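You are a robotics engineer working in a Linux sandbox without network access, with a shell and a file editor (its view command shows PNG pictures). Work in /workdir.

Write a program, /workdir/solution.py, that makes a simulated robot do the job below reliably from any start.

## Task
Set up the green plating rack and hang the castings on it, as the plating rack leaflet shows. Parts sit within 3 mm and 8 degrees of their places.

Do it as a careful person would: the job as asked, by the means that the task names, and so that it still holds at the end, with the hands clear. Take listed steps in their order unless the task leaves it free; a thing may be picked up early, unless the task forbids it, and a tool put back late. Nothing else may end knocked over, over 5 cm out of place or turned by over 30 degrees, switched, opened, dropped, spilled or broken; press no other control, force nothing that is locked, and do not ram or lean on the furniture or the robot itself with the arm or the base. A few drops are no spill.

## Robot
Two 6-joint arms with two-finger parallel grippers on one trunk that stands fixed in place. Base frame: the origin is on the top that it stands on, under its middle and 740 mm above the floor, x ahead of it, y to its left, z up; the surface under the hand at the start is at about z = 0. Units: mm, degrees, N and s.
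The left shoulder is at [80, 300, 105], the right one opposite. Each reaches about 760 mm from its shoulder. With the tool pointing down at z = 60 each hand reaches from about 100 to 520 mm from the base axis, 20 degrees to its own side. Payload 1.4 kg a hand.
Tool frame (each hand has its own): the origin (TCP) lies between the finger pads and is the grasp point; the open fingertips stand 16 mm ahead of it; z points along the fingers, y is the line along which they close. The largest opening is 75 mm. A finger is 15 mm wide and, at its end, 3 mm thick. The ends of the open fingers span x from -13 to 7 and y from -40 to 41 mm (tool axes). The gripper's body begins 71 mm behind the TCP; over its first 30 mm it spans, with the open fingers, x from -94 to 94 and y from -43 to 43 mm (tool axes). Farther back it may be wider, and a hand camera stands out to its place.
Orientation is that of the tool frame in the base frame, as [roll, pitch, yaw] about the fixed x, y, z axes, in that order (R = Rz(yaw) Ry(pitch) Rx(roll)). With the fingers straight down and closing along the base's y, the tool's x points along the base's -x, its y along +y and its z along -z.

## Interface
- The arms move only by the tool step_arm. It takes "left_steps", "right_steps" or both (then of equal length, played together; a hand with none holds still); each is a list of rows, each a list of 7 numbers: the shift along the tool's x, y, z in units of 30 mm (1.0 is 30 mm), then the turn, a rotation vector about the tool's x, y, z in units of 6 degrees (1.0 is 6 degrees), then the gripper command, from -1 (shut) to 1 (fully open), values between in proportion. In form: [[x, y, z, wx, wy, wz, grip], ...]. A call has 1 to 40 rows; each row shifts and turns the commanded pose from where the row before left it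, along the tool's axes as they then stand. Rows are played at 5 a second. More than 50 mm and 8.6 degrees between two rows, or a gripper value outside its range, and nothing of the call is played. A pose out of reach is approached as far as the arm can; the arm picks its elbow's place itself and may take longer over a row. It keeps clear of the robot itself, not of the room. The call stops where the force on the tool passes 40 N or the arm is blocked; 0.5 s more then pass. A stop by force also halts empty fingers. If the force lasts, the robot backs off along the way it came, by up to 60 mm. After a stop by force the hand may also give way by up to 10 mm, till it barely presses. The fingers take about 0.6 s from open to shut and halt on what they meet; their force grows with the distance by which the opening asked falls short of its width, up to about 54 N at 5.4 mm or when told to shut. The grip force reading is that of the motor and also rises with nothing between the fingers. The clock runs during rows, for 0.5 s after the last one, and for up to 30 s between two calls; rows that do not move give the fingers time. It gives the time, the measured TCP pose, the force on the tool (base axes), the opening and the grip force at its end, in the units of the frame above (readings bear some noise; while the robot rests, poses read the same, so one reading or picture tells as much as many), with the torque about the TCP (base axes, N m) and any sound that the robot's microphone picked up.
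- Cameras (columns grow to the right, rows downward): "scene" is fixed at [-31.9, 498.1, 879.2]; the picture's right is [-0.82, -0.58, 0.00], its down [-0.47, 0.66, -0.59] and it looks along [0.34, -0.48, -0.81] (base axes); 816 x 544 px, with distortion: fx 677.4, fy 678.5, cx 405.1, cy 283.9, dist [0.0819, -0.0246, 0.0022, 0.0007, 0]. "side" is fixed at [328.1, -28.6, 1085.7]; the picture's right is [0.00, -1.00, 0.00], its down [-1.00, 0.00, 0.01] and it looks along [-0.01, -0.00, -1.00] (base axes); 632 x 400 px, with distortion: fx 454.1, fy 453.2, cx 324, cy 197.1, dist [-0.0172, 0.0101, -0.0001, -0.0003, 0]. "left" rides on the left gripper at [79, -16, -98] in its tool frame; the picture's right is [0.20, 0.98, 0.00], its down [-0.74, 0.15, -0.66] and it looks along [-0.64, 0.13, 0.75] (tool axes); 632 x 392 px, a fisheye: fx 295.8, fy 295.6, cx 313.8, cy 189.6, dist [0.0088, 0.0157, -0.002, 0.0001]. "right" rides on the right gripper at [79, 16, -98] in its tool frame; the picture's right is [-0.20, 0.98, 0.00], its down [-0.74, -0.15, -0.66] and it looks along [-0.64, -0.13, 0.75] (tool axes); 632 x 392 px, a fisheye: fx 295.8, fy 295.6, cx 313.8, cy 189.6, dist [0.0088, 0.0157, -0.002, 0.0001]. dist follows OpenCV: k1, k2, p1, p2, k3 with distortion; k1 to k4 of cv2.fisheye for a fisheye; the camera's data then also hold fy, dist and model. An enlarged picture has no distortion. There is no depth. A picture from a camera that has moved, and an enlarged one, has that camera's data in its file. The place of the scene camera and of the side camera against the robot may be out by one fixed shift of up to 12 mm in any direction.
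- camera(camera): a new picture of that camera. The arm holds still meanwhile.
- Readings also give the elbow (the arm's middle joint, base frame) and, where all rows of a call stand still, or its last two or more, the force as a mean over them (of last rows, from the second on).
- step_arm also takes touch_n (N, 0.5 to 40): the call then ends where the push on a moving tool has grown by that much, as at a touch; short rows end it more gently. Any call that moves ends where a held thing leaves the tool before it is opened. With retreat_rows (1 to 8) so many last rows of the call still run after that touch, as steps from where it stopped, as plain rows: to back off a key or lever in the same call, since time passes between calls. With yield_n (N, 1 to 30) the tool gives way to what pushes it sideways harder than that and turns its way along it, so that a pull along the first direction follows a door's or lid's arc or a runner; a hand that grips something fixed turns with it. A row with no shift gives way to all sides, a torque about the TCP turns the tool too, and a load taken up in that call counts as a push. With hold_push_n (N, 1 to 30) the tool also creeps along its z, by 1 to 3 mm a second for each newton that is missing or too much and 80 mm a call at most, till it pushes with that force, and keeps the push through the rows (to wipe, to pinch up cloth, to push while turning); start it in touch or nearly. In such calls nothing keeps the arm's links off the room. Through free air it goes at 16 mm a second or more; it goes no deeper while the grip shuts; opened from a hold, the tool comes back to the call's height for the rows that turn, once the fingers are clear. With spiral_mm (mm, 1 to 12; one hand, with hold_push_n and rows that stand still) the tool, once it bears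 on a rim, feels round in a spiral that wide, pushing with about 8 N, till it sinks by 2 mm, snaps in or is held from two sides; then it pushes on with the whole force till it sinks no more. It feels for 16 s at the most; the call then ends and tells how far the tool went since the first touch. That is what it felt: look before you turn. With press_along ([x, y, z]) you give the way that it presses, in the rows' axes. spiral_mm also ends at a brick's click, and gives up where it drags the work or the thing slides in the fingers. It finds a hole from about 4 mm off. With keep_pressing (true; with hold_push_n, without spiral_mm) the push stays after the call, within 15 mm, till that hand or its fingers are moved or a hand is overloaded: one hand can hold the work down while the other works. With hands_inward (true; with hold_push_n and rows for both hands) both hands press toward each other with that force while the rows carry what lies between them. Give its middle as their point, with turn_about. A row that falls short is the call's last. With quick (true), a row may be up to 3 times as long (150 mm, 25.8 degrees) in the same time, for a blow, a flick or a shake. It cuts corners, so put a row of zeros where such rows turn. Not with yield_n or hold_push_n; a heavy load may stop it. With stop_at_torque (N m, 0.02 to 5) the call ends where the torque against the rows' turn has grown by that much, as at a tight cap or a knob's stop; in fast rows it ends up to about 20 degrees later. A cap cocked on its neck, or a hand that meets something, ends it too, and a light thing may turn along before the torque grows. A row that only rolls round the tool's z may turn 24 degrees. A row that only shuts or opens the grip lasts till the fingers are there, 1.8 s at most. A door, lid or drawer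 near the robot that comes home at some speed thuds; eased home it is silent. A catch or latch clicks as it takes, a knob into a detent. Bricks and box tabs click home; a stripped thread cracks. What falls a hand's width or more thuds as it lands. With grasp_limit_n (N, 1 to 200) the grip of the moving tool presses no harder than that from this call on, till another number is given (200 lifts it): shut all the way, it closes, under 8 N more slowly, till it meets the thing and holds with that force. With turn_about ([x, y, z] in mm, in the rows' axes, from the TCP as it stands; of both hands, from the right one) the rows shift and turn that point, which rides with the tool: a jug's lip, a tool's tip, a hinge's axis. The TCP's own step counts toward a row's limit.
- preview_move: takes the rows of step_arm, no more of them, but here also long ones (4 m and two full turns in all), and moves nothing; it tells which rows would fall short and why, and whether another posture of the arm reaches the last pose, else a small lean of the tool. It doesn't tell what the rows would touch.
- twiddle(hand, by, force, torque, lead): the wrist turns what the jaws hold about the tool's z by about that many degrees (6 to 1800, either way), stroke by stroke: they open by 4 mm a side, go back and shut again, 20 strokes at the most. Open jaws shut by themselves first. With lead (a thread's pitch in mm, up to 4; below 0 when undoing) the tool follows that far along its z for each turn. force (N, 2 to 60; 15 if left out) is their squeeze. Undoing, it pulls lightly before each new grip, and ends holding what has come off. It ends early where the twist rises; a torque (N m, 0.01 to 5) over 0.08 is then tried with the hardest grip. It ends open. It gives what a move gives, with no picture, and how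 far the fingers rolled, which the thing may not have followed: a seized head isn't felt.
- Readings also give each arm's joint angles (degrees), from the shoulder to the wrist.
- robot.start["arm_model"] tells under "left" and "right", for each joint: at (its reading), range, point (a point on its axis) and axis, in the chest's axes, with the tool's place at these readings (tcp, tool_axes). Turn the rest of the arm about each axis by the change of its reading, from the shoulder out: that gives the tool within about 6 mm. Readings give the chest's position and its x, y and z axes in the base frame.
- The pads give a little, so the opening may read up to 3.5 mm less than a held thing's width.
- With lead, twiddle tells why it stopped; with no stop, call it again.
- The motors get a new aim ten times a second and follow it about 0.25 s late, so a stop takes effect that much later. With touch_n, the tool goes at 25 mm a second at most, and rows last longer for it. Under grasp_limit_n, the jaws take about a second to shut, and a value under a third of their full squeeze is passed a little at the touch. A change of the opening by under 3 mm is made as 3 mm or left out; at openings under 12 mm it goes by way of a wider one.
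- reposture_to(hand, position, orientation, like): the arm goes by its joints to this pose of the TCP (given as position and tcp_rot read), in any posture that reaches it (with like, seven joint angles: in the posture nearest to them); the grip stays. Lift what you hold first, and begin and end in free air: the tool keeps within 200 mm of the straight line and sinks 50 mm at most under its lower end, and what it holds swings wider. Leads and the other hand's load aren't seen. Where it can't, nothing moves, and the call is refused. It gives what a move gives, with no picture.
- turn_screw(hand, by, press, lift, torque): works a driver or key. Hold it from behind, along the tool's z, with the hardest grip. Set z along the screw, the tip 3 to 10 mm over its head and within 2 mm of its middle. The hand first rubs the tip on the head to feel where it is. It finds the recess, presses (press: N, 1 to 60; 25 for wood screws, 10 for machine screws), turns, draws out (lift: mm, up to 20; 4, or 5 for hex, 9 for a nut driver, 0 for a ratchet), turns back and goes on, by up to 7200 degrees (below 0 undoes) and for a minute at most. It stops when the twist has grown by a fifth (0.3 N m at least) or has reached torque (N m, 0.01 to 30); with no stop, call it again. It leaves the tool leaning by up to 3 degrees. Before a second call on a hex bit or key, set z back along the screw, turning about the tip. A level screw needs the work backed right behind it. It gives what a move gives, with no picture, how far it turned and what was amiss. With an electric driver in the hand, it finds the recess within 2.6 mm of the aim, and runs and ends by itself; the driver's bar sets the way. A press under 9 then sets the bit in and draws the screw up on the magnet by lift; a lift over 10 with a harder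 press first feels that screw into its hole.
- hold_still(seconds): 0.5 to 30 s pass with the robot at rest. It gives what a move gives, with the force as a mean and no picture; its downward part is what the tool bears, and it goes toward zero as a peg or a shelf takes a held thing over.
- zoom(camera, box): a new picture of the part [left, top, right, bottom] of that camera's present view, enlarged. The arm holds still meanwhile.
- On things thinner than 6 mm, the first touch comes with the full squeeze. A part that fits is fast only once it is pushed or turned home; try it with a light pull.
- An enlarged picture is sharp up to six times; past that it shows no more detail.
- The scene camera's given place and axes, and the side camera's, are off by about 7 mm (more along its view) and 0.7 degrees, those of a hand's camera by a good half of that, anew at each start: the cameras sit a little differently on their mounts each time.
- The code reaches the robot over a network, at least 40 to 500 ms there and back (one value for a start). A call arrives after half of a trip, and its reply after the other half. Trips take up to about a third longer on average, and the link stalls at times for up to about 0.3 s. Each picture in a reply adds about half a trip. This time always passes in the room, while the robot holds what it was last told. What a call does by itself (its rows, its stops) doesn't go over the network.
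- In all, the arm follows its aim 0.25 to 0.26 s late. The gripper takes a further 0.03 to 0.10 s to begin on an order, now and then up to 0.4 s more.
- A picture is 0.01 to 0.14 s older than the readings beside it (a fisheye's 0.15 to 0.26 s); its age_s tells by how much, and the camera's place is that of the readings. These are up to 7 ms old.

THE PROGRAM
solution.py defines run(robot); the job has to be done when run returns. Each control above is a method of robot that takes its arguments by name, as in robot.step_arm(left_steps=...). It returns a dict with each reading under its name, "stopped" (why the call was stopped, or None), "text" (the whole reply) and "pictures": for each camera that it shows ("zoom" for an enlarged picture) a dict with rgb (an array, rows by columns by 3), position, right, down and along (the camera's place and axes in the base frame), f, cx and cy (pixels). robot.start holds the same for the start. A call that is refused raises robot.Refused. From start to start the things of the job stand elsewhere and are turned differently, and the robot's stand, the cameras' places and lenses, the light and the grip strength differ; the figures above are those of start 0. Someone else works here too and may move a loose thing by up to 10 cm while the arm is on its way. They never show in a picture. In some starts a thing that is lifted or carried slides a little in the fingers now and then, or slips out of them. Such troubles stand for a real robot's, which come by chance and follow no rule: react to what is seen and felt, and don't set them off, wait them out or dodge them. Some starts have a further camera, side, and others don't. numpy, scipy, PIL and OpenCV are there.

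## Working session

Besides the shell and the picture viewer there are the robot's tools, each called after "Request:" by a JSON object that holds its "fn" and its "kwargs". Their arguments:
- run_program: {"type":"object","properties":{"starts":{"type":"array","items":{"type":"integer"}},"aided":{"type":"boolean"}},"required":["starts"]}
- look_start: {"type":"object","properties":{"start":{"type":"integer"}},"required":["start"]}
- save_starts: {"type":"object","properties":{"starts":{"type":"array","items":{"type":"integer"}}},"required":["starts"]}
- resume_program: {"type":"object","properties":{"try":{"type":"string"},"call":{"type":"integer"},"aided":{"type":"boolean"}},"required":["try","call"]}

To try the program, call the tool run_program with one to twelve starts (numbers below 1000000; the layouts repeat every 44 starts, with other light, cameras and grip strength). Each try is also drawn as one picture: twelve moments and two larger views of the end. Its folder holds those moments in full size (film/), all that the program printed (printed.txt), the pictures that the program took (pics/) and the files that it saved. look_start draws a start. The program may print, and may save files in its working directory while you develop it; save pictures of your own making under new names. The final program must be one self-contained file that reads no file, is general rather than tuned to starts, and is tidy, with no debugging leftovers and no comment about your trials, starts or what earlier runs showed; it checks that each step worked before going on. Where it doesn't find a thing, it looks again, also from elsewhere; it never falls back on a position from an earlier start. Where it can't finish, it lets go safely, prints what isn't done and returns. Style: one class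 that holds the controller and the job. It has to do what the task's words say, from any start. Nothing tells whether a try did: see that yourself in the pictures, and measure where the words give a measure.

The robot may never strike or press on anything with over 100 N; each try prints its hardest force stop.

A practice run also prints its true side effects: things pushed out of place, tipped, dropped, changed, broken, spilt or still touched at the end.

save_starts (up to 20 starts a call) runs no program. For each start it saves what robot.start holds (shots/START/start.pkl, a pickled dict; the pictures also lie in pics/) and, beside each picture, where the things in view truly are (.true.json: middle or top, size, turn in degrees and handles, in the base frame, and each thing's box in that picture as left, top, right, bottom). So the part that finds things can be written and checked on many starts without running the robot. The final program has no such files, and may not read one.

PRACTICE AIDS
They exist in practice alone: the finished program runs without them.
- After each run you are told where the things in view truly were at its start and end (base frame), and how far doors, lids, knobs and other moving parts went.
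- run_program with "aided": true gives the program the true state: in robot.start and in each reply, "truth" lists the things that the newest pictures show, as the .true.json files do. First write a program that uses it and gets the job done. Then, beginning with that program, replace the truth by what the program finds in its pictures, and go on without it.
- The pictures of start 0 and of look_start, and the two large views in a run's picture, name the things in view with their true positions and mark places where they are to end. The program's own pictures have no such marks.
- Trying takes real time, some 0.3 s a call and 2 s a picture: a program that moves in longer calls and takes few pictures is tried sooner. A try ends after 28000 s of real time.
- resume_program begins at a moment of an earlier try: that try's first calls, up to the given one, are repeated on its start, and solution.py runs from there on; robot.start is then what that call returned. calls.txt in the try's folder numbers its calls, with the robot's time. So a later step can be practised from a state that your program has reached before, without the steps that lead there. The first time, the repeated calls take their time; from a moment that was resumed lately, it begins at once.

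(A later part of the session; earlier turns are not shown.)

View /workdir/m.png

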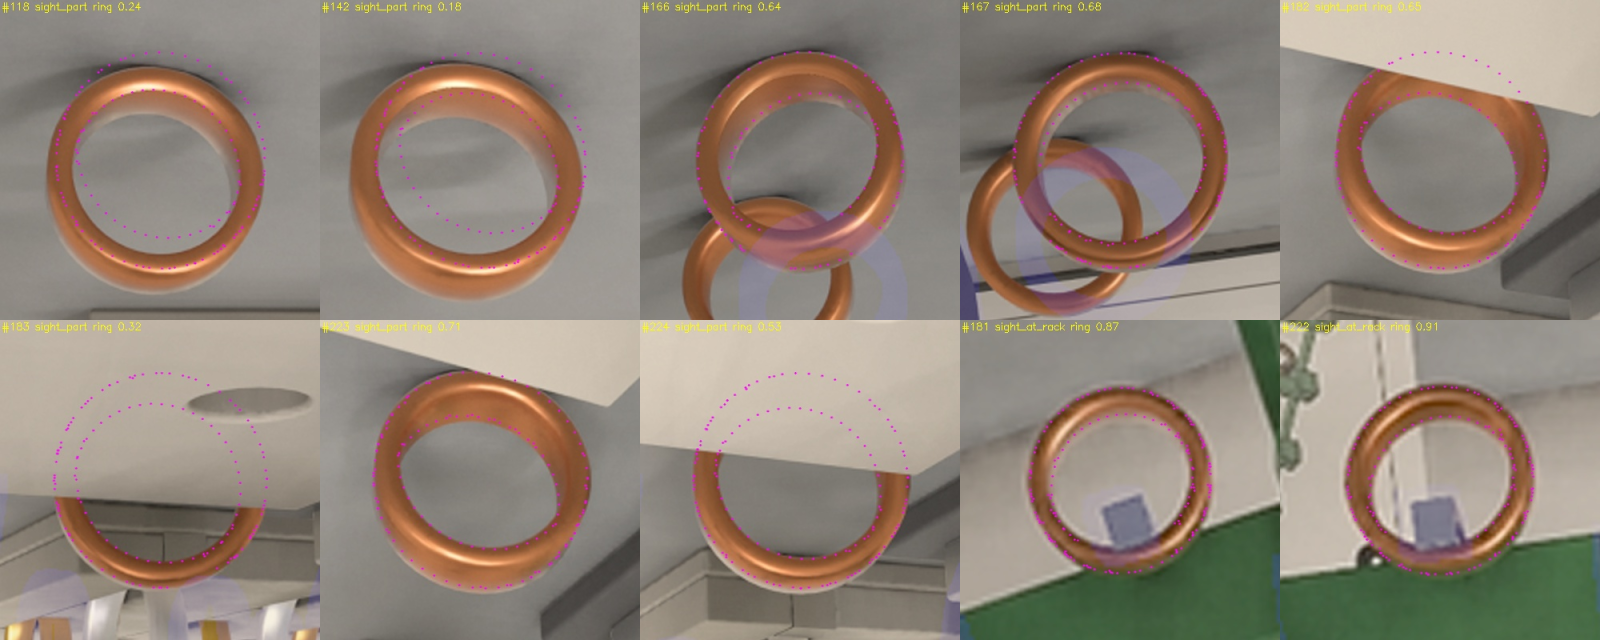

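```bash
cd /workdir && cat > a1.py <<'E'
from v import *
D=load('21.2');j=job(D);ims=[]
for n in (118,142,182,183,223,224):
    f=D['fits'][n];v=getview(D,f['v']);v.pose=f['cam'];hid=cv2.imdecode(f['hidden'],0);g=f['guess'][0]
    r=best_fit(v,SHAPES['ring'],[g],[15,15,15,3,3,10],hid)
    tool=v.pose@inv(j.arms[0].mount)
    print(n,v.rgb.shape,'guess',g[:3,3].round(1),'fit',f['pose'][:3,3].round(1),'free',r.pose[:3,3].round(1),round(r.score,2),'cam',v.pose[:3,3].round(),'intool',apply(inv(tool),r.pose[:3,3]).round(1),apply(inv(tool),f['pose'][:3,3]).round(1),angles_for(1,tool).round())
    ims.append(over(v,[(SHAPES['ring'],r.pose),(hand_shape(37.4),tool)],400,False,hid))
show(ims,3)
print(j.errors[:27].round(2),np.sqrt(np.diag(j.errors_cov))[:27].round(2))
print(twist(j.arms[0].mount),twist(j.arms[1].mount))
E
python3 a1.py; ./lg.sh 21.2 | grep -E "fingers|calibrate|rack green" | head -22 | cut -c1-120
```

```text
118 (348, 348, 3) guess [ 184.4 -223.2   11.8] fit [ 186.2 -230.4   21.9] free [ 182.4 -228.9   25.7] 0.76 cam [  62. -170.   84.] intool [21.1 -4.1 36.6] [20.8 -3.4 42.2] [-85.  40.  69.  41. -34. -45.]
142 (344, 344, 3) guess [ 184.5 -223.2   11.8] fit [ 190.8 -234.1   17.3] free [ 179.9 -230.    26.4] 0.73 cam [  68. -173.   96.] intool [21.1 -8.9 33.7] [17.5 -6.8 47.9] [-82.  45.  59.  51. -29. -46.]
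182 (344, 344, 3) guess [249.3 -47.4  11.8] fit [248.1 -50.3  15.2] free [248.4 -50.8  15.1] 0.68 cam [186.  73.  79.] intool [24.8 -1.9 44.4] [25.1 -2.  43.9] [-64.  -1. 128.   8.   0.  13.]
183 (258, 258, 3) guess [248.1 -50.3  15.2] fit [246.1 -50.5  14.2] free [245.  -47.7  14.5] 0.32 cam [196.  73.  41.] intool [10.  -2.2 15.8] [ 8.3 -1.8 18.1] [-62.   3. 135.  -5.   3.  16.]
223 (338, 338, 3) guess [249.3 -47.4  11.8] fit [248.  -50.1  16.1] free [248.  -50.1  16.2] 0.76 cam [186.  69.  92.] intool [21.2 -2.5 45.1] [21.3 -2.5 45.2] [-65.   3. 121.  17.  -2.  13.]
224 (256, 256, 3) guess [248.  -50.1  16.1] fit [245.9 -50.1  15.1] free [245.4 -48.9  15.3] 0.51 cam [193.  68.  56.] intool [ 9.1 -1.5 17.2] [ 8.3 -1.3 18.3] [-64.   6. 128.   6.   0.  15.]
[-0.62  0.23  1.11 -3.41  0.84  1.27  0.   -0.05 -0.07  0.05 -0.07 -0.01 -0.14 -0.03 -0.01  0.   -0.04 -0.06 -8.55 -1.05  7.47 -0.59  0.28  0.19 -1.34 -1.19  1.04] [0.4  0.22 0.67 0.25 0.07 0.39 0.15 0.02 0.1  0.12 0.12 0.15 0.02 0.02 0.03 0.03 0.04 0.04 0.38 0.49 0.62 0.08 0.07 0.38 2.89 2.16 1.11]
[ 77.9  -16.   -97.77 -34.34 -27.93  74.72] [  79.51   13.54 -100.26  -29.71  -36.32   97.08]
[2] fit#0 fingers dark .49 n184 [3.76 -1.47 -2.31 .35 .13 -.3]
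[5] fit#1 fingers dark .82 n185 [-1.21 2.34 2.54 .17 .18 -.3]
[11] calibrate_arm left
[13] fit#3 fingers dark .41 n185 [1.94 -2.08 .4 .4 .11 -.32]
[14] fit#4 rack green .96 n544 [-17.24 12.61 -7.58 .06 4.18 1.63]
[16] fit#5 fingers dark .42 n189 [4.3 -1.31 -3.54 .31 .1 -.28]
[17] fit#6 rack green .94 n469 [.47 -5.98 2.91 -.84 0 -.41]
[19] fit#7 fingers dark .44 n189 [1.24 6.14 3.31 -.16 .17 -.02]
[20] fit#8 rack green .94 n369 [10.2 5.17 5.58 -.86 .1 .11]
[20] fit#9 rack green .95 n371 [10.15 4.94 5.48 -.98 .25 .05]
[22] fit#10 fingers dark .45 n181 [.65 -2.49 2.48 .43 .12 -.33]
[23] fit#11 rack green .98 n484 [-6.06 -5.62 -.2 -.18 -.12 .33]
[25] fit#12 fingers dark .48 n181 [2.3 -1.93 .05 .41 .13 -.32]
[26] fit#13 rack green .97 n517 [3.28 -4.02 5.31 -.57 -.41 -.53]
[27] calibrate_arm right
[29] fit#14 fingers dark .86 n183 [.04 0 0 .02 .1 -.05]
[30] fit#15 rack green .88 n552 [-3.42 -3.12 -.76 -.81 -1.06 1.97]
[32] fit#16 rack green .90 n607 [-2.95 12.4 7.33 2.22 -.27 -.27]
[34] fit#17 rack green .98 n407 [-.42 3.24 1.58 .2 .06 -.1]
[36] fit#18 rack green .97 n481 [3.82 .94 1.68 .23 -.25 -.05]
[38] fit#19 rack green .93 n487 [-.7 .7 -2.26 -.28 .14 .2]
[41] fit#20 calibrate_fixed_camera green v22scene .99 n559 [-9.87 -3.57 -.22 .3 .36 .05]
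```

View /workdir/m.png

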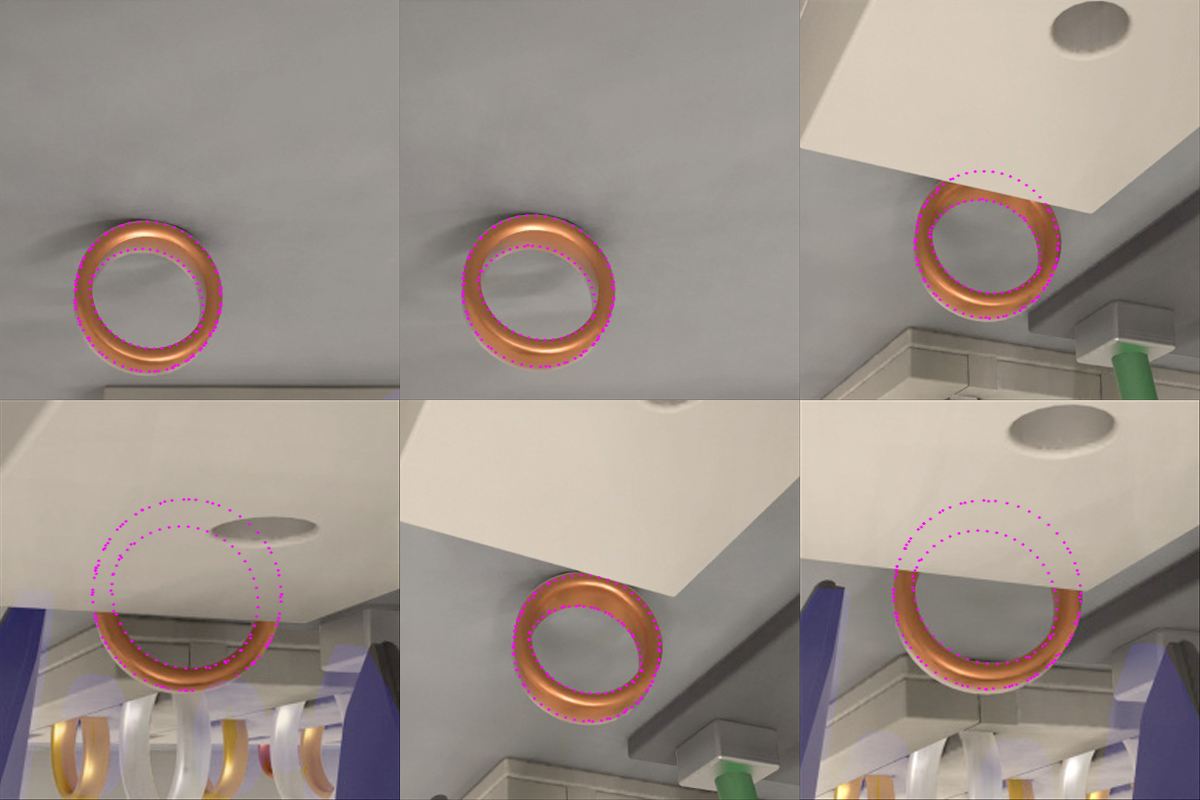

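```bash
cd /workdir && cat > a1.py <<'E'
from v import *
D=load('21.2');j=job(D);ims=[]
arm=j.arms[0]
for n in (0,3,7,1):
    f=D['fits'][n];v=getview(D,f['v']);v.pose=f['cam'];g=f['guess'];sh=hand_shape(75.)
    ims.append(over(v,[(sh,f['pose'])],400,False,0*v.hidden))
    rs=[]
    for d in (-12,-8,-4,0,4,8,12):
        ray=(inv(g)@v.pose)[:3,2]
        st=slide(v,sh,g@frame(*ray*d),f['cov'],0*v.hidden)
        r=fit(v,sh,g,f['cov'],0*v.hidden,(16, 12, 9, 7, 5, 4, 3),start=st[1]);rs.append(r)
        print(n,d,round(st[0],2),round(r.score,2),twist(inv(g)@r.pose).round(1),end=' | ')
    print();r=max(rs,key=lambda r:r.score)
    ims.append(over(v,[(sh,r.pose)],400,False,0*v.hidden))
show(ims,4)
E
python3 a1.py; for s in 0 3 4 5 7; do ./lg.sh 21.$s | grep -E " fingers dark" | cut -c1-80 | tr '\n' ';'; echo; done
```

```text
0 -12 0.97 0.87 [ 8.4  0.  -9.7  0.3  0.1 -0.2] | 0 -8 0.61 0.87 [ 8.4  0.  -9.7  0.3  0.1 -0.2] | 0 -4 0.59 0.87 [ 8.4  0.  -9.7  0.3  0.1 -0.2] | 0 0 0.52 0.49 [ 3.8 -1.5 -2.3  0.3  0.1 -0.3] | 0 4 0.47 0.49 [ 3.8 -1.5 -2.3  0.3  0.1 -0.3] | 0 8 0.41 0.49 [ 3.8 -1.5 -2.3  0.3  0.1 -0.3] | 0 12 0.34 0.48 [ 3.6 -1.5 -2.2  0.3  0.1 -0.3] | 
3 -12 0.94 0.88 [ 8.4  0.  -9.9  0.3 -0.  -0.3] | 3 -8 0.68 0.88 [ 8.4  0.  -9.9  0.3 -0.  -0.3] | 3 -4 0.53 0.88 [ 8.4  0.  -9.9  0.3 -0.  -0.3] | 3 0 0.47 0.41 [ 2.  -2.1  0.3  0.4  0.1 -0.3] | 3 4 0.46 0.5 [ 1.4  6.1  3.3 -0.2  0.2  0. ] | 3 8 0.39 0.41 [ 2.  -2.1  0.3  0.4  0.1 -0.3] | 3 12 0.32 0.4 [ 2.  -2.1  0.3  0.4  0.1 -0.3] | 
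7 -12 0.85 0.81 [ 8.4  0.1 -9.8  0.3  0.  -0.2] | 7 -8 0.6 0.81 [ 8.4  0.1 -9.8  0.3  0.  -0.2] | 7 -4 0.5 0.81 [ 8.4  0.1 -9.8  0.3  0.  -0.2] | 7 0 0.43 0.45 [ 1.2  6.1  3.3 -0.2  0.2 -0. ] | 7 4 0.45 0.45 [ 1.2  6.1  3.3 -0.2  0.2 -0. ] | 7 8 0.4 0.35 [-6.1  8.3  3.   0.1 -0.1 -0.3] | 7 12 0.28 0.36 [-6.1  8.3  3.   0.1 -0.1 -0.3] | 
1 -12 0.48 0.81 [-1.2  2.3  2.5  0.2  0.2 -0.3] | 1 -8 0.5 0.81 [-1.2  2.3  2.5  0.2  0.2 -0.3] | 1 -4 0.51 0.81 [-1.2  2.3  2.5  0.2  0.2 -0.3] | 1 0 0.79 0.81 [-1.2  2.3  2.5  0.2  0.2 -0.3] | 1 4 0.77 0.81 [-1.2  2.3  2.5  0.2  0.2 -0.3] | 1 8 0.56 0.81 [-1.2  2.3  2.5  0.2  0.2 -0.3] | 1 12 0.49 0.82 [-1.2  2.3  2.5  0.2  0.2 -0.3] | 
[2] fit#0 fingers dark .87 n190 [1.35 3 .84 -.28 .09 .14];[5] fit#1 fingers dark .72 n191 [-4.2 -2.44 -1.59 .19 .03 -.1];[13] fit#3 fingers dark .83 n189 [.04 0 -.13 0 0 .03];[25] fit#9 fingers dark .84 n191 [.02 -.03 -.03 .01 .04 -.09];
[2] fit#0 fingers dark .84 n191 [-6.04 -1.08 2.14 .28 .07 -.];[5] fit#1 fingers dark .67 n190 [1.75 -2.6 -2.2 -.05 .05 .08];[15] fit#4 fingers dark .85 n189 [0 0 -.1 .12 .09 .1];[27] fit#10 fingers dark .77 n191 [-.01 -.06 .14 .02 .05 -.03];
[2] fit#0 fingers dark .92 n182 [3.23 -1.29 .44 -.16 .17 .18];[5] fit#1 fingers dark .76 n187 [-2.15 .82 -.33 -.05 -.02 -.07];[15] fit#4 fingers dark .85 n186 [0 -.03 -.08 .03 .01 .02];[27] fit#10 fingers dark .88 n189 [-.08 -.11 .03 0 .02 -.08];
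[2] fit#0 fingers dark .41 n185 [-.98 -.46 .73 .13 -.08 -.1];[5] fit#1 fingers dark .72 n190 [-4.09 -1.04 3.02 -.09 .01 .04];[15] fit#4 fingers dark .51 n187 [-1.97 .24 2.22 .16 -.06 -.12];[18] fit#6 fingers dark .43 n191 [-.09 0 .13 0 -.02 -.01];[21] fit#8 fingers dark .42 n190 [-.16 .07 .26 0 -.02 .];[24] fit#10 fingers dark .48 n189 [-.59 .4 .9 -.02 -.02 .01];[27] fit#12 fingers dark .44 n188 [-.13 .05 .14 .01 -.04 -.02];[31] fit#14 fingers dark .81 n186 [-.04 -.01 -.11 -.01 0 -.01];
[2] fit#0 fingers dark .81 n191 [-.4 -.39 -2.93 -.22 -.07 .24];[5] fit#1 fingers dark .70 n187 [-3.85 -5.13 7.38 .13 .03 -.03];[13] fit#3 fingers dark .88 n190 [0 -.05 -.28 .03 -.07 .01];[25] fit#9 fingers dark .74 n187 [-.15 -.05 .01 -.04 0 -.12];
```

View /workdir/m.png

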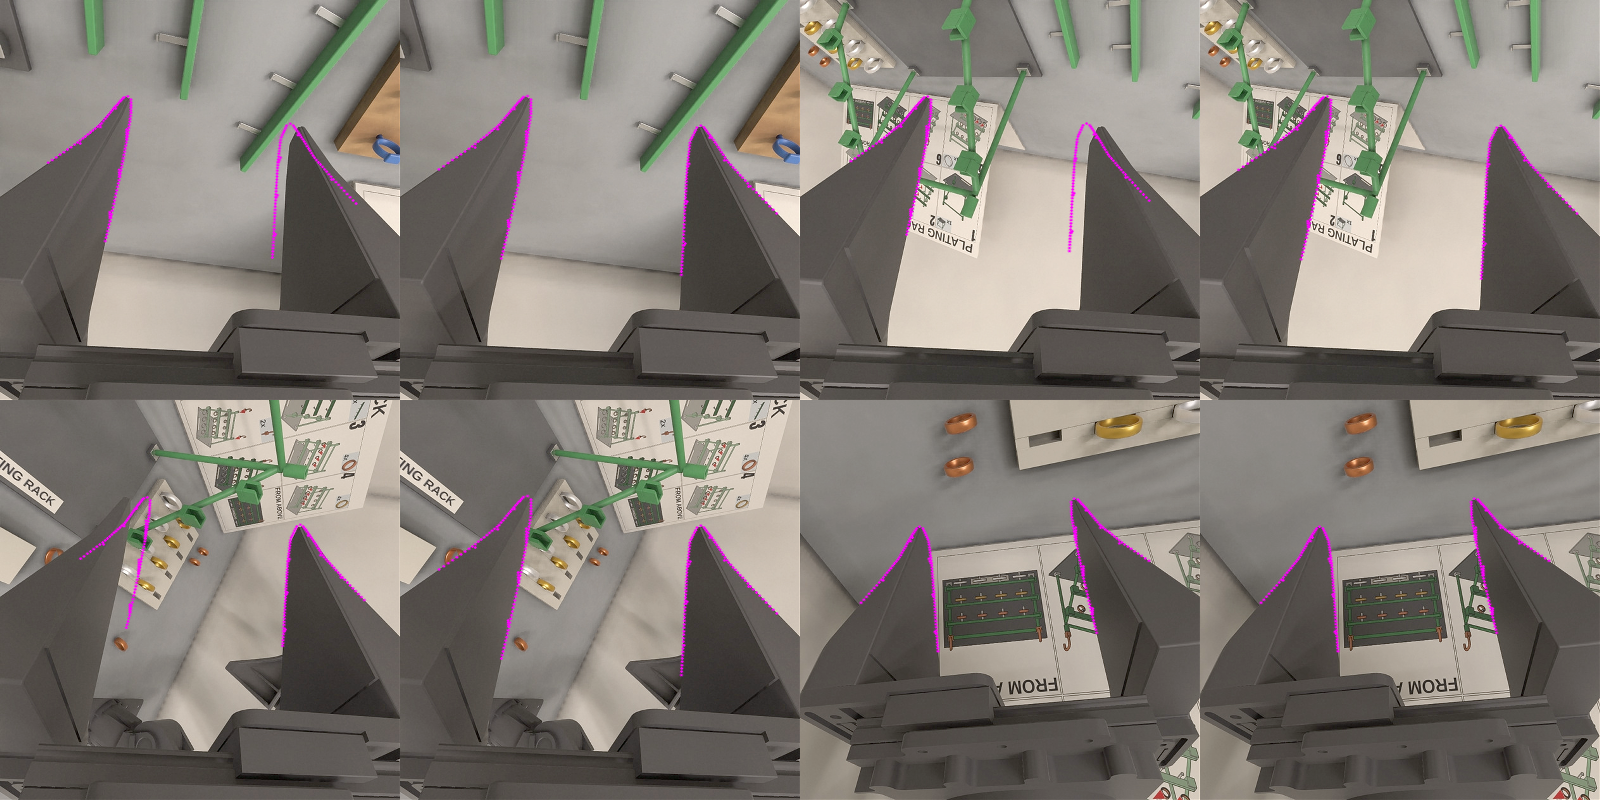

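```bash
cd /workdir && ./sm.sh 21.3 110 2500; ./lg.sh 21.3 | grep -nE "seat_part .* medium" | head; ./sm.sh 21.0 110 2500; ./sm.sh 21.7 110 2500
```

```text
[85] bar [0 1.3 -.3] [1.3 1.6] T [-.1 .8 -.1 0 .] ; [113] bar [0 .9 -.3] [.9 1.1] T [-.1 .5 -.1 0 .] ; [130] no bar can be taken ; [144] no bar can be taken ; [158] no bar can be taken ; [179] !! RACK MOVED [331.0, 107.0, 108.0] -91.0 0 ; [183] the medium has not stayed in its seat ; [222] medium [3.3 -.4 .6] [3.4 2.4] T [3 -.4 .4 -1 24.] ; [222] take_out medium ; [230] !! RACK MOVED [328.0, 108.0, 108.0] -90.0 0 ; [231] the medium does not go into its seat ; [231] no room to set the medium down ; [231] no room to set the medium down ; [231] no room to set the medium down ; [231] no room to set the medium down ; [231] the medium does not go into its seat ; [231] no room to set the medium down ; [231] no room to set the medium down ; [231] no room to set the medium down ; [231] no room to set the medium down ; [231] the medium does not go into its seat ;  if D.bad>MAXBAD or sum(len(a.bumps) for a in s.arms)>2: raise KeyError('enough') ; KeyError: 'enough' ; 

313:[168] seat_part left medium hoop
393:[209] seat_part right medium hoop
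434:[231] seat_part left medium hoop
435:[231] !! seat_part the medium hoop does not go into its seat
450:[231] seat_part left medium hoop
451:[231] !! seat_part the medium hoop does not go into its seat
466:[231] seat_part left medium hoop
467:[231] !! seat_part the medium hoop does not go into its seat
[83] bar [.3 -.3 -.4] [.5 .7] T [-.2 1.5 -.1 0 .] ; [108] bar [0 -.2 -.3] [.4 1.2] T [-.2 1.1 -.1 0 .] ; [110] the bar is not where it was ; [133] the bar is not where it was ; [156] the bar is not where it was ; [199] medium [1.6 .9 .6] [1.9 1.9] T [1.6 1.1 .4 2 26.] ; [219] medium [1.1 .8 .] [1.4 .4] T [1.4 1.1 .4 -1 1.] ; [242] medium [1.6 .6 .2] [1.7 2.4] T [1.3 1 .4 -3 1.] ; [262] medium [2.1 .7 .2] [2.2 3.1] T [2.1 1 .4 -2 22.] ; [283] the large does not go into its seat ; [293] the large is not where it was ; [316] the large is not where it was ; [337] the large is not where it was ;  if D.bad>MAXBAD or sum(len(a.bumps) for a in s.arms)>2: raise KeyError('enough') ; KeyError: 'enough' ; 

[80] bar [.2 .6 -.2] [.7 .5] T [-.2 .3 -.1 0 .] ; [104] the bar does not go into its seat ; [135] bar [-.1 -.7 .] [.7 1.5] T [-.2 .6 -.1 0 .] ; [135] -> left [373 246 8.] via (array([260., 230., 9.]), -30) 10.9 ; [137] the bar is not where it was ; [165] -> left [373 246 8.] via (array([260., 230., 9.]), -60) 12.3 ; [167] the bar is not where it was ; [195] -> left [373 246 8.] via (array([260., 230., 9.]), -60) 12.8 ; [197] the bar is not where it was ; [247] medium [.7 .7 .5] [1.1 .1] T [1.2 .7 .4 0 18.] ; [268] medium [1.6 .6 -.2] [1.7 1.1] T [2 .7 -.6 0 4.] ; [289] medium [1.6 .6 -.1] [1.7 2.4] T [1.7 .6 -.6 0 3.] ; [312] medium [2.7 .4 .1] [2.8 3.] T [2.4 .5 .4 2 6.] ; [312] take_out medium ; [318] !! RACK MOVED [388.0, 82.0, 108.0] -93.0 0 ; [318] !! take_out the fingers missed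 the medium ; [318] the fingers missed the medium ; [390] no medium can be taken ; [419] large [-1.1 .8 1.8] [2.3 7.1] T [1.1 2.3 .5 10 16.] ; [419] take_out large ; [440] large [1.5 .4 .8] [1.8 5.6] T [4.1 1.5 .5 10 21.] ; [460] the large does not go into its seat ;  if D.bad>MAXBAD or sum(len(a.bumps) for a in s.arms)>2: raise KeyError('enough') ; KeyError: 'enough' ; 
```

```bash
cd /workdir && ./w.sh 21.3 168 183 150; echo; ./w.sh 21.0 270 283 150
```

```text
[168] seat_part left medium hoop
[168] travel right
[169] travel left
[171] fit#206 rack green .95 n392 [.24 -.38 .04 -.12 .05 .08]
[171] fit#207 held medium hoop .83 n140 [.79 .15 -.18 .93 -.48 .04]
[172] settle 0 [-.4 -.3 -1.2 .1 0 .] -> [-.4 -.3 -1.2 .1 0 .] F [-1.4, .8, 1.1]
[174] fit#208 rack green .84 n233 [-.1 -2.48 -2.73 -.3 -.05 -.13]
[175] fit#209 rack green .94 n296 [2.28 1 1.26 -.06 -.24 .29]
[175] fit#210 held medium hoop .80 n143 [.58 .1 .12 .52 -.43 1.36]
[175] fit#211 refit medium hoop .00 n4 [0 0 0 0 0 .]
[175] seen True [-16 3.5 -4.4] TRUE [-16 3.2 -4.6 -2 17.]
[177] settle 2 [-16 3.5 -10.4 1.8 3.2 -.3] -> [-16.1 6.2 -8.1 1.3 4 -1.2] F [-5.6, -4.0, .7]
[179] !! RACK MOVED [331.0, 107.0, 108.0] -91.0 0
[179] settle 1 [-4.2 7.3 -3.3 .8 1 .5] -> [.2 -.1 .3 -1.2 -.1 -.6] F [.5, -2.4, .7]
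[179] held_miss [.2 .3 1.3 -1.2 -.3 -.6] F [.5, -2.4, .7] TRUE [0 .5 1.4 -1 14.]
[180] grip 44.0 43.8 TRUE [-1 .5 -81.6 -2 14.]
[181] inspect left medium hoop
[182] fit#212 rack green .94 n288 [.13 -1.62 -2.17 -.28 -.05 -.08]
[183] fit#213 rack green .96 n427 [-.04 .61 -.19 -.05 .07 .17]
[183] fit#214 at_rack medium hoop .00 n158 [0 0 0 0 0 .]
[183] !! inspect the medium hoop has not stayed in its seat
[183] PRINT the medium hoop has not stayed in its seat
[183] recover
[183] survey
[183] travel left

[270] seat_part right large hoop
[270] travel left
[271] travel right
[273] fit#216 rack green .88 n221 [-.28 1.37 .25 -.03 .02 .05]
[273] fit#217 held large hoop .73 n176 [-.74 -.17 0 -.92 -4.58 2.87]
[274] settle 0 [-1.8 .3 .6 -.2 -.1 .4] -> [-1.8 .3 .6 -.2 -.1 .4] F [-1.8, -7.0, -2.6]
[276] fit#218 rack green .97 n119 [-.93 .25 -.71 -.03 .19 -.02]
[277] fit#219 rack green .85 n183 [.2 .48 .27 -.04 -.02 .04]
[277] fit#220 held large hoop .81 n162 [-2.29 .1 .71 -.63 -3.52 -.81]
[277] fit#221 refit large hoop .81 n67 [-1.64 .31 .43 -.05 .85 1.47]
[277] seen True [-7.3 2.1 7.] TRUE [-4.5 2.3 6.5 0 4.]
[279] settle 2 [-7.3 2.1 1 -.7 -2.5 .9] -> [-7.9 1.8 0 -.2 1 1.2] F [-2.9, -.3, .2]
[282] settle 2 [-8.4 .7 .2 -.3 1.3 1.1] -> [-8.5 .5 .9 .2 1.1 .9] F [-1.7, 4.5, .7]
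[282] held_miss [-8.5 .5 1.9 .2 1.1 .9] F [-1.7, 4.5, .7] TRUE [-6.4 1.3 .5 0 8.]
[283] !! seat_part the large hoop does not go into its seat
[283] PRINT the large hoop does not go into its seat
[283] recover
[283] set_down right
[283] travel right
```

```bash
cd /workdir && cat > a1.py <<'E'
from v import *
D=load('21.3');j=job(D);ims=[]
for n in (206,208,209,212):
    f=D['fits'][n];v=getview(D,f['v']);v.pose=f['cam'];ims.append(over(v,[],500,False,0*v.hidden,txt=str(n)))
show(ims,2)
k=0
for m in D['mv']:
    if m[0]=='drive' and m[1]=='left':
        k+=1
for n in (206,209):
    f=D['fits'][n];tool=f['cam']@inv(j.arms[0].mount);print(twist(inv(f['pose'])@tool).round(1),(inv(f['pose'])@tool).round(2),angles_for(1,tool).round(1))
    b=hand_balls(1,29);B=np.c_[apply(tool,b[:,:3]),b[:,3]]
    g=np.array([gap_to(SHAPES['frame'],f['pose'],B[i:i+1],50) for i in range(len(B))]);print('frame',g.min(),b[g.argmin()])
    for s in j.seats[:2]:
        g=np.array([gap_to(SHAPES['bar'],f['pose']@s.pose,B[i:i+1],50) for i in range(len(B))]);print('bar',g.min(),b[g.argmin()])
    print('table',(B[:,2]-B[:,3]).min())
L=[m for m in D['mv'] if m[1]=='left']
i=min(range(len(L)),key=lambda i: norm(L[i][2]-angles_for(1,tool)) if L[i][0]=='rack' else 1e9)
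for m in L[i-4:i+5]:
    if m[0]=='drive': print('goal',m[4][-1].round(1),'aim-q',(m[5]-m[6]).round(1),'q-goal',(m[6]-m[4][-1]).round(1))
    else: print('rack')
E
python3 a1.py
```

```text
[-76.4  74.6 125.6   8.8 133.5  20.8] [[ -0.7    0.     0.71 -76.38]
 [  0.22   0.95   0.21  74.58]
 [ -0.68   0.3   -0.67 125.59]
 [  0.     0.     0.     1.  ]] [-56.4 -22.  128.4  56.3 -45.2 -42.3]
frame 38.93143891120223 [ 5.8  15.26 15.3   0.76]
bar 26.521901143845774 [  5.8  -16.8   15.3    0.76]
bar 25.802261388779353 [-2.9  15.26 15.3   0.76]
table 105.50570677548095
[-51.4  78.3 107.1  11.5 137.8  21. ] [[ -0.75   0.05   0.66 -51.38]
 [  0.24   0.95   0.21  78.31]
 [ -0.61   0.31  -0.72 107.08]
 [  0.     0.     0.     1.  ]] [-47.7 -18.4 129.3  47.6 -39.1 -31.2]
frame 15.180309071395788 [-10.84  18.14   7.     1.42]
bar 11.61145478683113 [  6.   -17.41  11.5    1.06]
bar 7.414946249977078 [-15.66  15.2    1.     1.9 ]
table 87.40106342247347
goal [-58.1 -22.7 128.6  55.3 -46.  -39.6] aim-q [ 0.8 -0.7  1.1 -0.1 -0.7  1.2] q-goal [ 0.4 -0.2  0.  -0.3  0.2  0.3]
rack
goal [-52.5 -21.3 129.4  48.1 -43.2 -33.2] aim-q [ 1.   0.1  0.9 -1.3  1.   1.4] q-goal [-0.   0.3  0.2 -0.1 -0.1 -0.2]
goal [-48.2 -18.9 128.5  43.2 -41.4 -27.9] aim-q [ 1.5  0.6 -1.4 -4.4 -1.1  1.4] q-goal [-0.5 -0.2  0.8  3.2  2.  -0.3]
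rack
goal [-47.  -19.9 128.6  42.7 -40.  -25.9] aim-q [ 1.7 -0.8 -1.5 -5.  -2.9  1.8] q-goal [-0.7 -0.   0.5  3.7  2.2 -0.7]
goal [-47.  -20.5 129.2  42.1 -39.8 -25.8] aim-q [ 1.6 -0.9  0.2 -5.8 -3.4  1.6] q-goal [-0.4  0.1  0.1  4.3  2.2 -0.3]
goal [-47.3 -19.5 129.7  41.5 -39.8 -26.1] aim-q [ 0.8  0.9  0.3 -2.6 -1.6  0.9] q-goal [ 0.7 -0.5  0.8  1.1  0.1  0. ]
goal [-46.5 -20.7 130.5  40.6 -38.9 -25.5] aim-q [ 0.7 -0.7  0.2 -1.3  0.8  0.9] q-goal [ 0.1 -0.1  0.1 -0.3  0.3  0.5]
```

View /workdir/m.png

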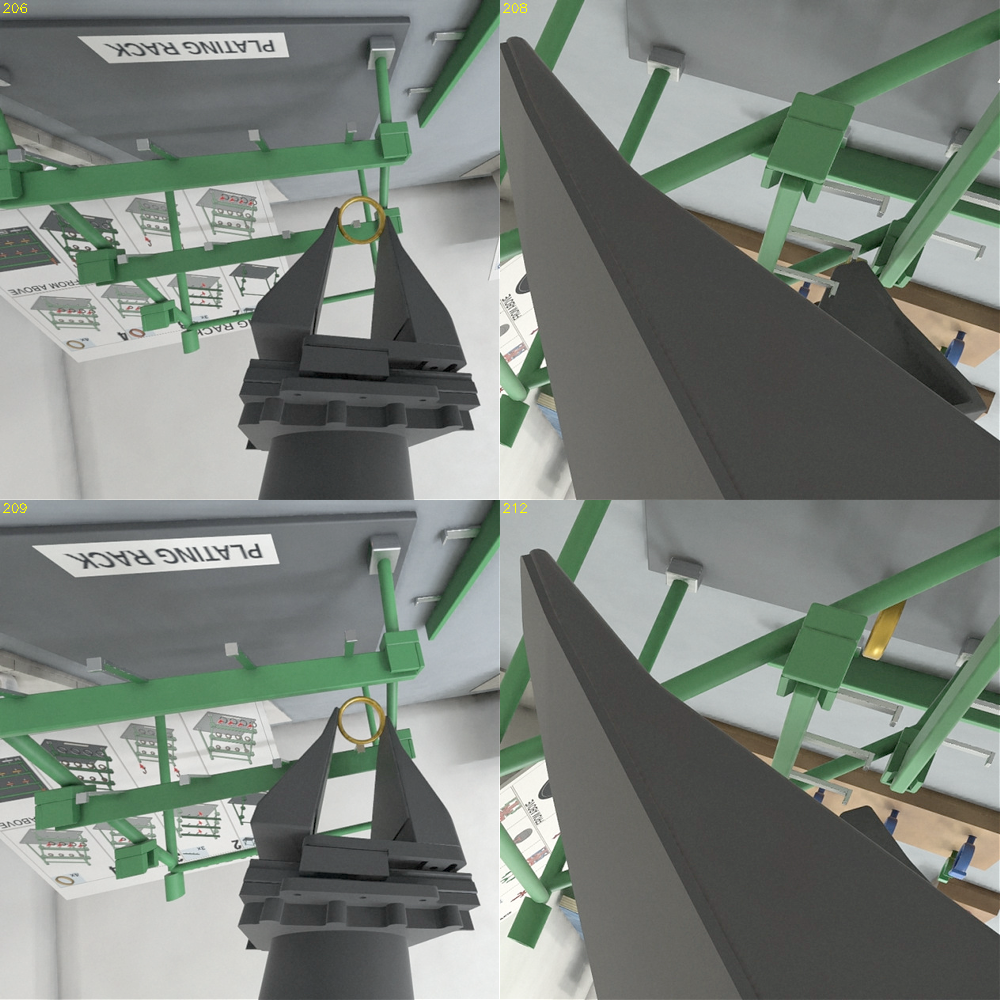

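```bash
cd /workdir && cat > a1.py <<'E'
from v import *
import time
D=load('21.3');j=job(D)
for a in j.arms: a.held=None
b=j.loose('bar')[0];print(twist(b.pose).round(),[ (t.kind,t.pose[:2,3].round()) for t in j.things])
seat=j.seats[2]
for arm in j.arms:
    for g in GRASPS['bar']:
        r=j.best_reach(arm,'bar',b.pose,g,False,b);s=j.best_seating(arm,seat,g)
        q=j.solve(arm,b.pose@g.pose)
        if arm.name=='left' or r or s: print(arm.name,g.pose[:3,3].round(),r and round(r.cost,1),s and round(s.cost,1),q.round(),round(j.body_gap(arm,q)) if leeway(q)>-20 else '')
t=time.time();print(j.plan(seat),time.time()-t);print(len(list(j.free_places(b))))
show([mapim(j)],1)
E
python3 a1.py
```

```text
[232. 278.   9.  -0.   1.  92.] [('frame', array([330., 109.])), ('tray', array([ 312., -119.])), ('bar', array([270., 110.])), ('bar', array([315., 109.])), ('ring', array([ 355., -237.])), ('ring', array([111., -72.])), ('hook', array([64., 89.])), ('medium hoop', array([259., 187.])), ('medium hoop', array([ 332., -124.])), ('medium hoop', array([ 372., -125.])), ('large hoop', array([254., -65.])), ('large hoop', array([294., -66.])), ('large hoop', array([334., -68.])), ('large hoop', array([374., -69.])), ('medium hoop', array([304., 187.])), ('ring', array([ 424., -104.])), ('ring', array([112.,  46.])), ('hook', array([175., 196.])), ('bar', array([232., 278.]))]
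left [-0. 62. 13.] None None [-12. -40. 153.  53.  -3.  -9.] -36
left [ -0. -62.  13.] None None [ -4.   0. 128.  66.   2. 174.] 
left [-0. 64. 13.] None None [-16. -55. 158.  53.  -7. -13.] -39
left [ -0. -64.  13.] None None [ -4.  10. 118.  76.   3. 175.] 
left [ 0. 59. 14.] None None [ -9. -24. 147.  55.  -0.  -7.] -34
left [  0. -59.  14.] None None [ -6. -12. 139.  55.   1. 172.] 
left [ 0. 52. 13.] None None [ -6.  -6. 138.  59.   1.  -4.] -20
left [  0. -52.  13.] None None [ -8. -27. 152.  44.  -1. 170.] 
left [-0. 47. 13.] None None [-10. -36. 151.  50.  -3.  -8.] -40
left [ -0. -47.  13.] None None [ -5.  -3. 131.  66.   2. 174.] 
left [-0. 49. 13.] None None [-14. -51. 157.  49.  -6. -11.] -36
left [ -0. -49.  13.] None None [ -4.   8. 121.  76.   3. 175.] 
left [-0. 51. 12.] None 2.7 [-20. -65. 162.  50. -11. -15.] -38
left [ -0. -51.  12.] None None [ -3.  17. 113.  84.   4. 176.] 
left [-0. 36. 12.] None 2.2 [-16. -60. 161.  45.  -9. -12.] -37
left [ -0. -36.  12.] None None [ -4.  14. 117.  83.   4. 176.] 
left [-0. 37. 11.] None 1.4 [-21. -69. 164.  46. -14. -15.] -34
left [ -0. -37.  11.] None None [ -3.  20. 112.  88.   4. 176.] 
left [-0. 38. 11.] None 0.9 [-26. -78. 167.  48. -19. -18.] -34
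left [ -0. -38.  11.] None None [ -3.  25. 109.  92.   4. 177.] 
right [ -0. -51.  12.] None 3.2 [  64.   nan   nan   nan  -30. -122.] 
right [ -0. -37.  11.] None 0.9 [  64.   nan   nan   nan  -35. -125.] 
right [ -0. -38.  11.] None 0.6 [  63.   nan   nan   nan  -38. -128.] 
None 0.07758712768554688
87
```

View /workdir/m.png

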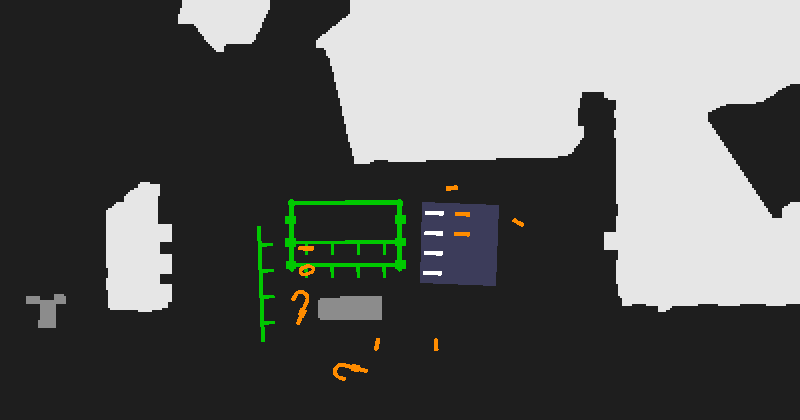

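```bash
cd /workdir && ./w.sh 21.4 58 125 120 | grep -vE "identify|find_tray|travel|is \[|rack green" | head -70; ./sm.sh 21.4 100 1200; ./w.sh 21.7 88 104 150 | grep -v travel
```

```text
[71] plan bar
[71] -> left [277 379 9.] grasp [0 52 13 -121 -121 -13.] via False 6.8
[71] pick left bar 
[73] fit#64 part bar .48 n178 [277.4 382.7 8.7 91.]
[73] !! pick the bar is not where it was
[73] PRINT the bar is not where it was
[73] recover
[74] survey
[107] plan bar
[107] -> left [281 440 9.] grasp [0 62 13 120 120 -15.] via False 7.8
[107] pick left bar 
[109] fit#117 part bar .57 n227 [276.4 445 8.5 85.6]
[109] fit#118 refit prongs .67 n99 [-.42 -.91 -1.53 .42 .12 .13]
[111] fit#119 part bar .53 n173 [276.3 444.8 6.7 85.7]
[112] settle 0 [-1.2 -.6 -1 -.1 -.1 -.1] -> [-1.2 -.6 -1 -.1 -.1 -.1] F [1.0, -.1, 2.2]
[113] grip 0 5.3 
[114] text ['stopped in row 10 (left hand): the held thing left the tool']
[114] PRINT the left arm stopped: stopped in row 10 (left hand): the held thing left the tool
[114] recover
[116] grip 20.0 20.0 
[117] survey
[73] the bar is not where it was ; [114] text ['stopped in row 10 (left hand): the held thing left the tool'] ; [114] the left arm stopped: stopped in row 10 (left hand): the held thing left the tool ; [153] the bar is not where it was ; [199] !! RACK MOVED [329.0, 104.0, 108.0] -91.0 0 ; [204] text ['stopped in row 11 (left hand): the held thing left the tool'] ; [204] the left arm stopped: stopped in row 11 (left hand): the held thing left the tool ; [267] no bar can be taken ; [330] no bar can be taken ; [388] no bar can be taken ;  if D.bad>MAXBAD or sum(len(a.bumps) for a in s.arms)>2: raise KeyError('enough') ; KeyError: 'enough' ; 

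[88] fit#69 held bar 1.00 n68 [.07 -1.56 -.71 0 -.04 -.11]
[88] seat_part left bar
[90] fit#70 rack green .97 n407 [.16 .4 -.18 -.1 .03 .07]
[90] fit#71 held bar .97 n62 [.02 1.02 -.38 .19 .18 .2]
[92] fit#72 rack green .97 n391 [.15 -.3 -.4 -.09 -.03 .04]
[93] fit#73 rack green .97 n404 [-.33 -.32 .04 -.16 .04 .03]
[93] fit#74 held bar .98 n57 [.22 .34 -.31 .27 -.02 .16]
[93] fit#75 refit prongs .68 n111 [-1.11 4.6 1.05 .43 -.19 -.22]
[93] fit#76 refit bar 1.00 n148 [1.29 -3.46 -.08 -.82 -.47 -.]
[93] seen True [.2 -.8 23.9] TRUE [-1 -2.4 24.9 0 2.]
[95] settle 2 [.2 4 -4.1 1.2 -.1 .1] -> [.3 1.7 -2.4 .7 -.2 .1] F [.2, -.2, -1.4]
[99] settle 3 [-2.5 .4 4 .4 0 -.1] -> [-.2 1.4 6 -.4 .2 .3] F [-3.8, .6, 2.9]
[102] fit#77 rack green .98 n378 [.18 -.31 -.39 -.07 -.02 .01]
[103] fit#78 rack green .97 n387 [.48 1.27 -1.34 .16 0 .02]
[103] fit#79 held bar .98 n52 [-.08 -.26 -2.48 2.99 .14 .5]
[103] fit#80 refit prongs .68 n111 [.06 -3.2 -.22 -.29 .14 -.21]
[103] fit#81 refit bar 1.00 n142 [-.01 2.26 .6 .29 -.65 .24]
[103] seen True [-1 -4.8 14.6] TRUE [-1.9 -5.5 14.9 0 .]
[103] held_miss [-1 -4.8 14.6 .4 -1 .7] F [-.1, 2.3, 8.8] TRUE [-1.9 -5.5 14.9 0 .]
[104] !! seat_part the bar does not go into its seat
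[104] PRINT the bar does not go into its seat
[104] recover
[104] set_down left
```

```bash
cd /workdir && ./w.sh 21.4 186 205 130 | grep -vE "identify|find_tray|is \[|rack green" | head -40; grep -h "refit prongs" runs/021*/log.txt | sed -E 's/.*sc /sc /; s/ +/ /g' | head -40 | cut -c1-34 | tr '\n' ';'; cat runs/021_start4/*.txt 2>/dev/null | grep -iE "slip|slid" | head -5; ls runs/021_start4
```

```text
[187] plan bar
[187] -> left [279 441 9.] grasp [0 64 13 114 114 -24.] via False 8.7
[187] pick left bar 
[187] travel left
[189] fit#212 part bar .56 n224 [274.3 446.3 8.5 85.6]
[189] fit#213 refit prongs .85 n112 [-.47 1.29 .16 .91 -.1 .19]
[191] fit#214 part bar .52 n172 [272.7 446.2 8.5 85.9]
[192] settle 0 [-.6 0 -.7 0 .1 -.2] -> [-.6 0 -.7 0 .1 -.2] F [1.5, -1.5, 1.3]
[193] grip 0 5.3 
[195] fit#215 held bar .98 n58 [.22 -.04 -.91 .22 0 .12]
[195] seat_part left bar
[195] travel right
[196] travel left
[198] fit#217 held bar .00 n53 [0 0 0 0 0 .]
[198] fit#218 held bar .00 n50 [0 0 0 0 0 .]
[198] fit#219 held bar .00 n54 [0 0 0 0 0 .]
[198] fit#220 held bar .08 n50 [-.01 -.1 1.19 -1.71 .01 .04]
[198] fit#221 held bar .00 n57 [0 0 0 0 0 .]
[199] !! RACK MOVED [329.0, 104.0, 108.0] -91.0 0
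[201] fit#224 held bar .00 n50 [0 0 0 0 0 .]
[201] fit#225 held bar .00 n46 [0 0 0 0 0 .]
[201] fit#226 held bar .00 n53 [0 0 0 0 0 .]
[201] fit#227 held bar .08 n52 [-.01 -.1 1.33 -1.79 .01 .04]
[201] fit#228 held bar .00 n54 [0 0 0 0 0 .]
[201] seen False [-5.5 94 20.7] TRUE [-11.5 135.4 -9.1 4 63.]
[203] settle 2 [-5.5 98.8 -7.4 23.4 -2.5 4.5] -> [-3.7 96.1 -6.2 23.7 -2 2.9] F [-2.8, 23.9, 8.7]
[204] text ['stopped in row 11 (left hand): the held thing left the tool']
[204] !! seat_part the left arm stopped: stopped in row 11 (left hand): the held thing left the tool
[204] PRINT the left arm stopped: stopped in row 11 (left hand): the held thing left the tool
[204] recover
sc 0.56 n105 [-0.41 1.12 1.53 0.2 ;sc 0.81 n67 [-0.13 0.24 -1.05 0.6 ;sc 0.79 n81 [ 0.09 -0.7 0.7 -0.9 0;sc 0.73 n88 [ 0.09 -3.97 -0.94 -0.;sc 0.60 n68 [ 0.71 1.19 -4.14 -0.8;sc 0.66 n102 [-0.13 0.29 -0.49 0.2;sc 0.81 n68 [-0.36 0.21 0.87 -0.5 ;sc 0.74 n70 [ 0.11 0.02 0.59 0.04 ;sc 0.86 n76 [ 0.03 0.93 3.58 -2.23;sc 0.83 n71 [-0.13 1.78 -0.98 -0.5;sc 0.45 n114 [ 0.17 1.11 -3.09 0.5;sc 0.77 n82 [-0.64 -1.14 0.44 -0.9;sc 0.56 n85 [ 0.47 -1.22 -2.44 0.7;sc 0.73 n78 [ 0.34 1.34 -1.45 -1.1;sc 0.48 n142 [ 0.04 0.29 -2.06 1.6;sc 0.82 n76 [-0.08 0.32 -0.57 0.33;sc 0.68 n72 [-0.35 -0.31 0.49 -0.1;sc 0.69 n90 [-0.21 0.65 0.23 0.05 ;sc 0.86 n72 [ 0.17 1.07 -0.68 0.01;sc 0.74 n91 [-0.18 -0.63 -1.32 0.1;sc 0.83 n122 [-0.13 0.78 -0.18 -0.;sc 0.87 n135 [-0.32 0.98 0.24 0.23;sc 0.86 n128 [-0.75 2. 0.36 0.37 0;sc 0.91 n113 [-0.62 0.13 0.26 0.2 ;sc 0.85 n109 [-0.58 1.86 0.58 0.52;sc 0.82 n105 [-0.12 0.37 -0.77 0.5;sc 0.77 n84 [-0.3 -0.57 2.2 -1.68 ;sc 0.64 n84 [ 0.26 -1.21 -0.62 -0.;sc 0.57 n68 [ 0.03 0.42 -0.24 -0.3;sc 0.77 n110 [-0.2 0.02 -0.36 -0.1;sc 0.80 n82 [-0.59 -0.35 1.45 -0.6;sc 0.77 n81 [-0.45 0.03 0.33 0.07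 ;sc 0.81 n79 [-0.41 1.97 0.76 0.03 ;sc 0.67 n99 [-0.42 -0.91 -1.53 0.4;sc 0.85 n112 [-0.47 1.29 0.16 0.91;sc 0.54 n120 [-0.15 0.85 -1.56 -0.;sc 0.55 n110 [ 0.19 0.55 -2.54 -0.;sc 0.70 n66 [ 0.23 -0.01 -2.12 -0.;sc 0.78 n81 [ 0.1 -0.44 -0.13 -0.3;sc 0.71 n82 [-0.34 -0.62 0.41 -0.1;calls.txt
film.png
log.txt
printed.txt
solution.py
```

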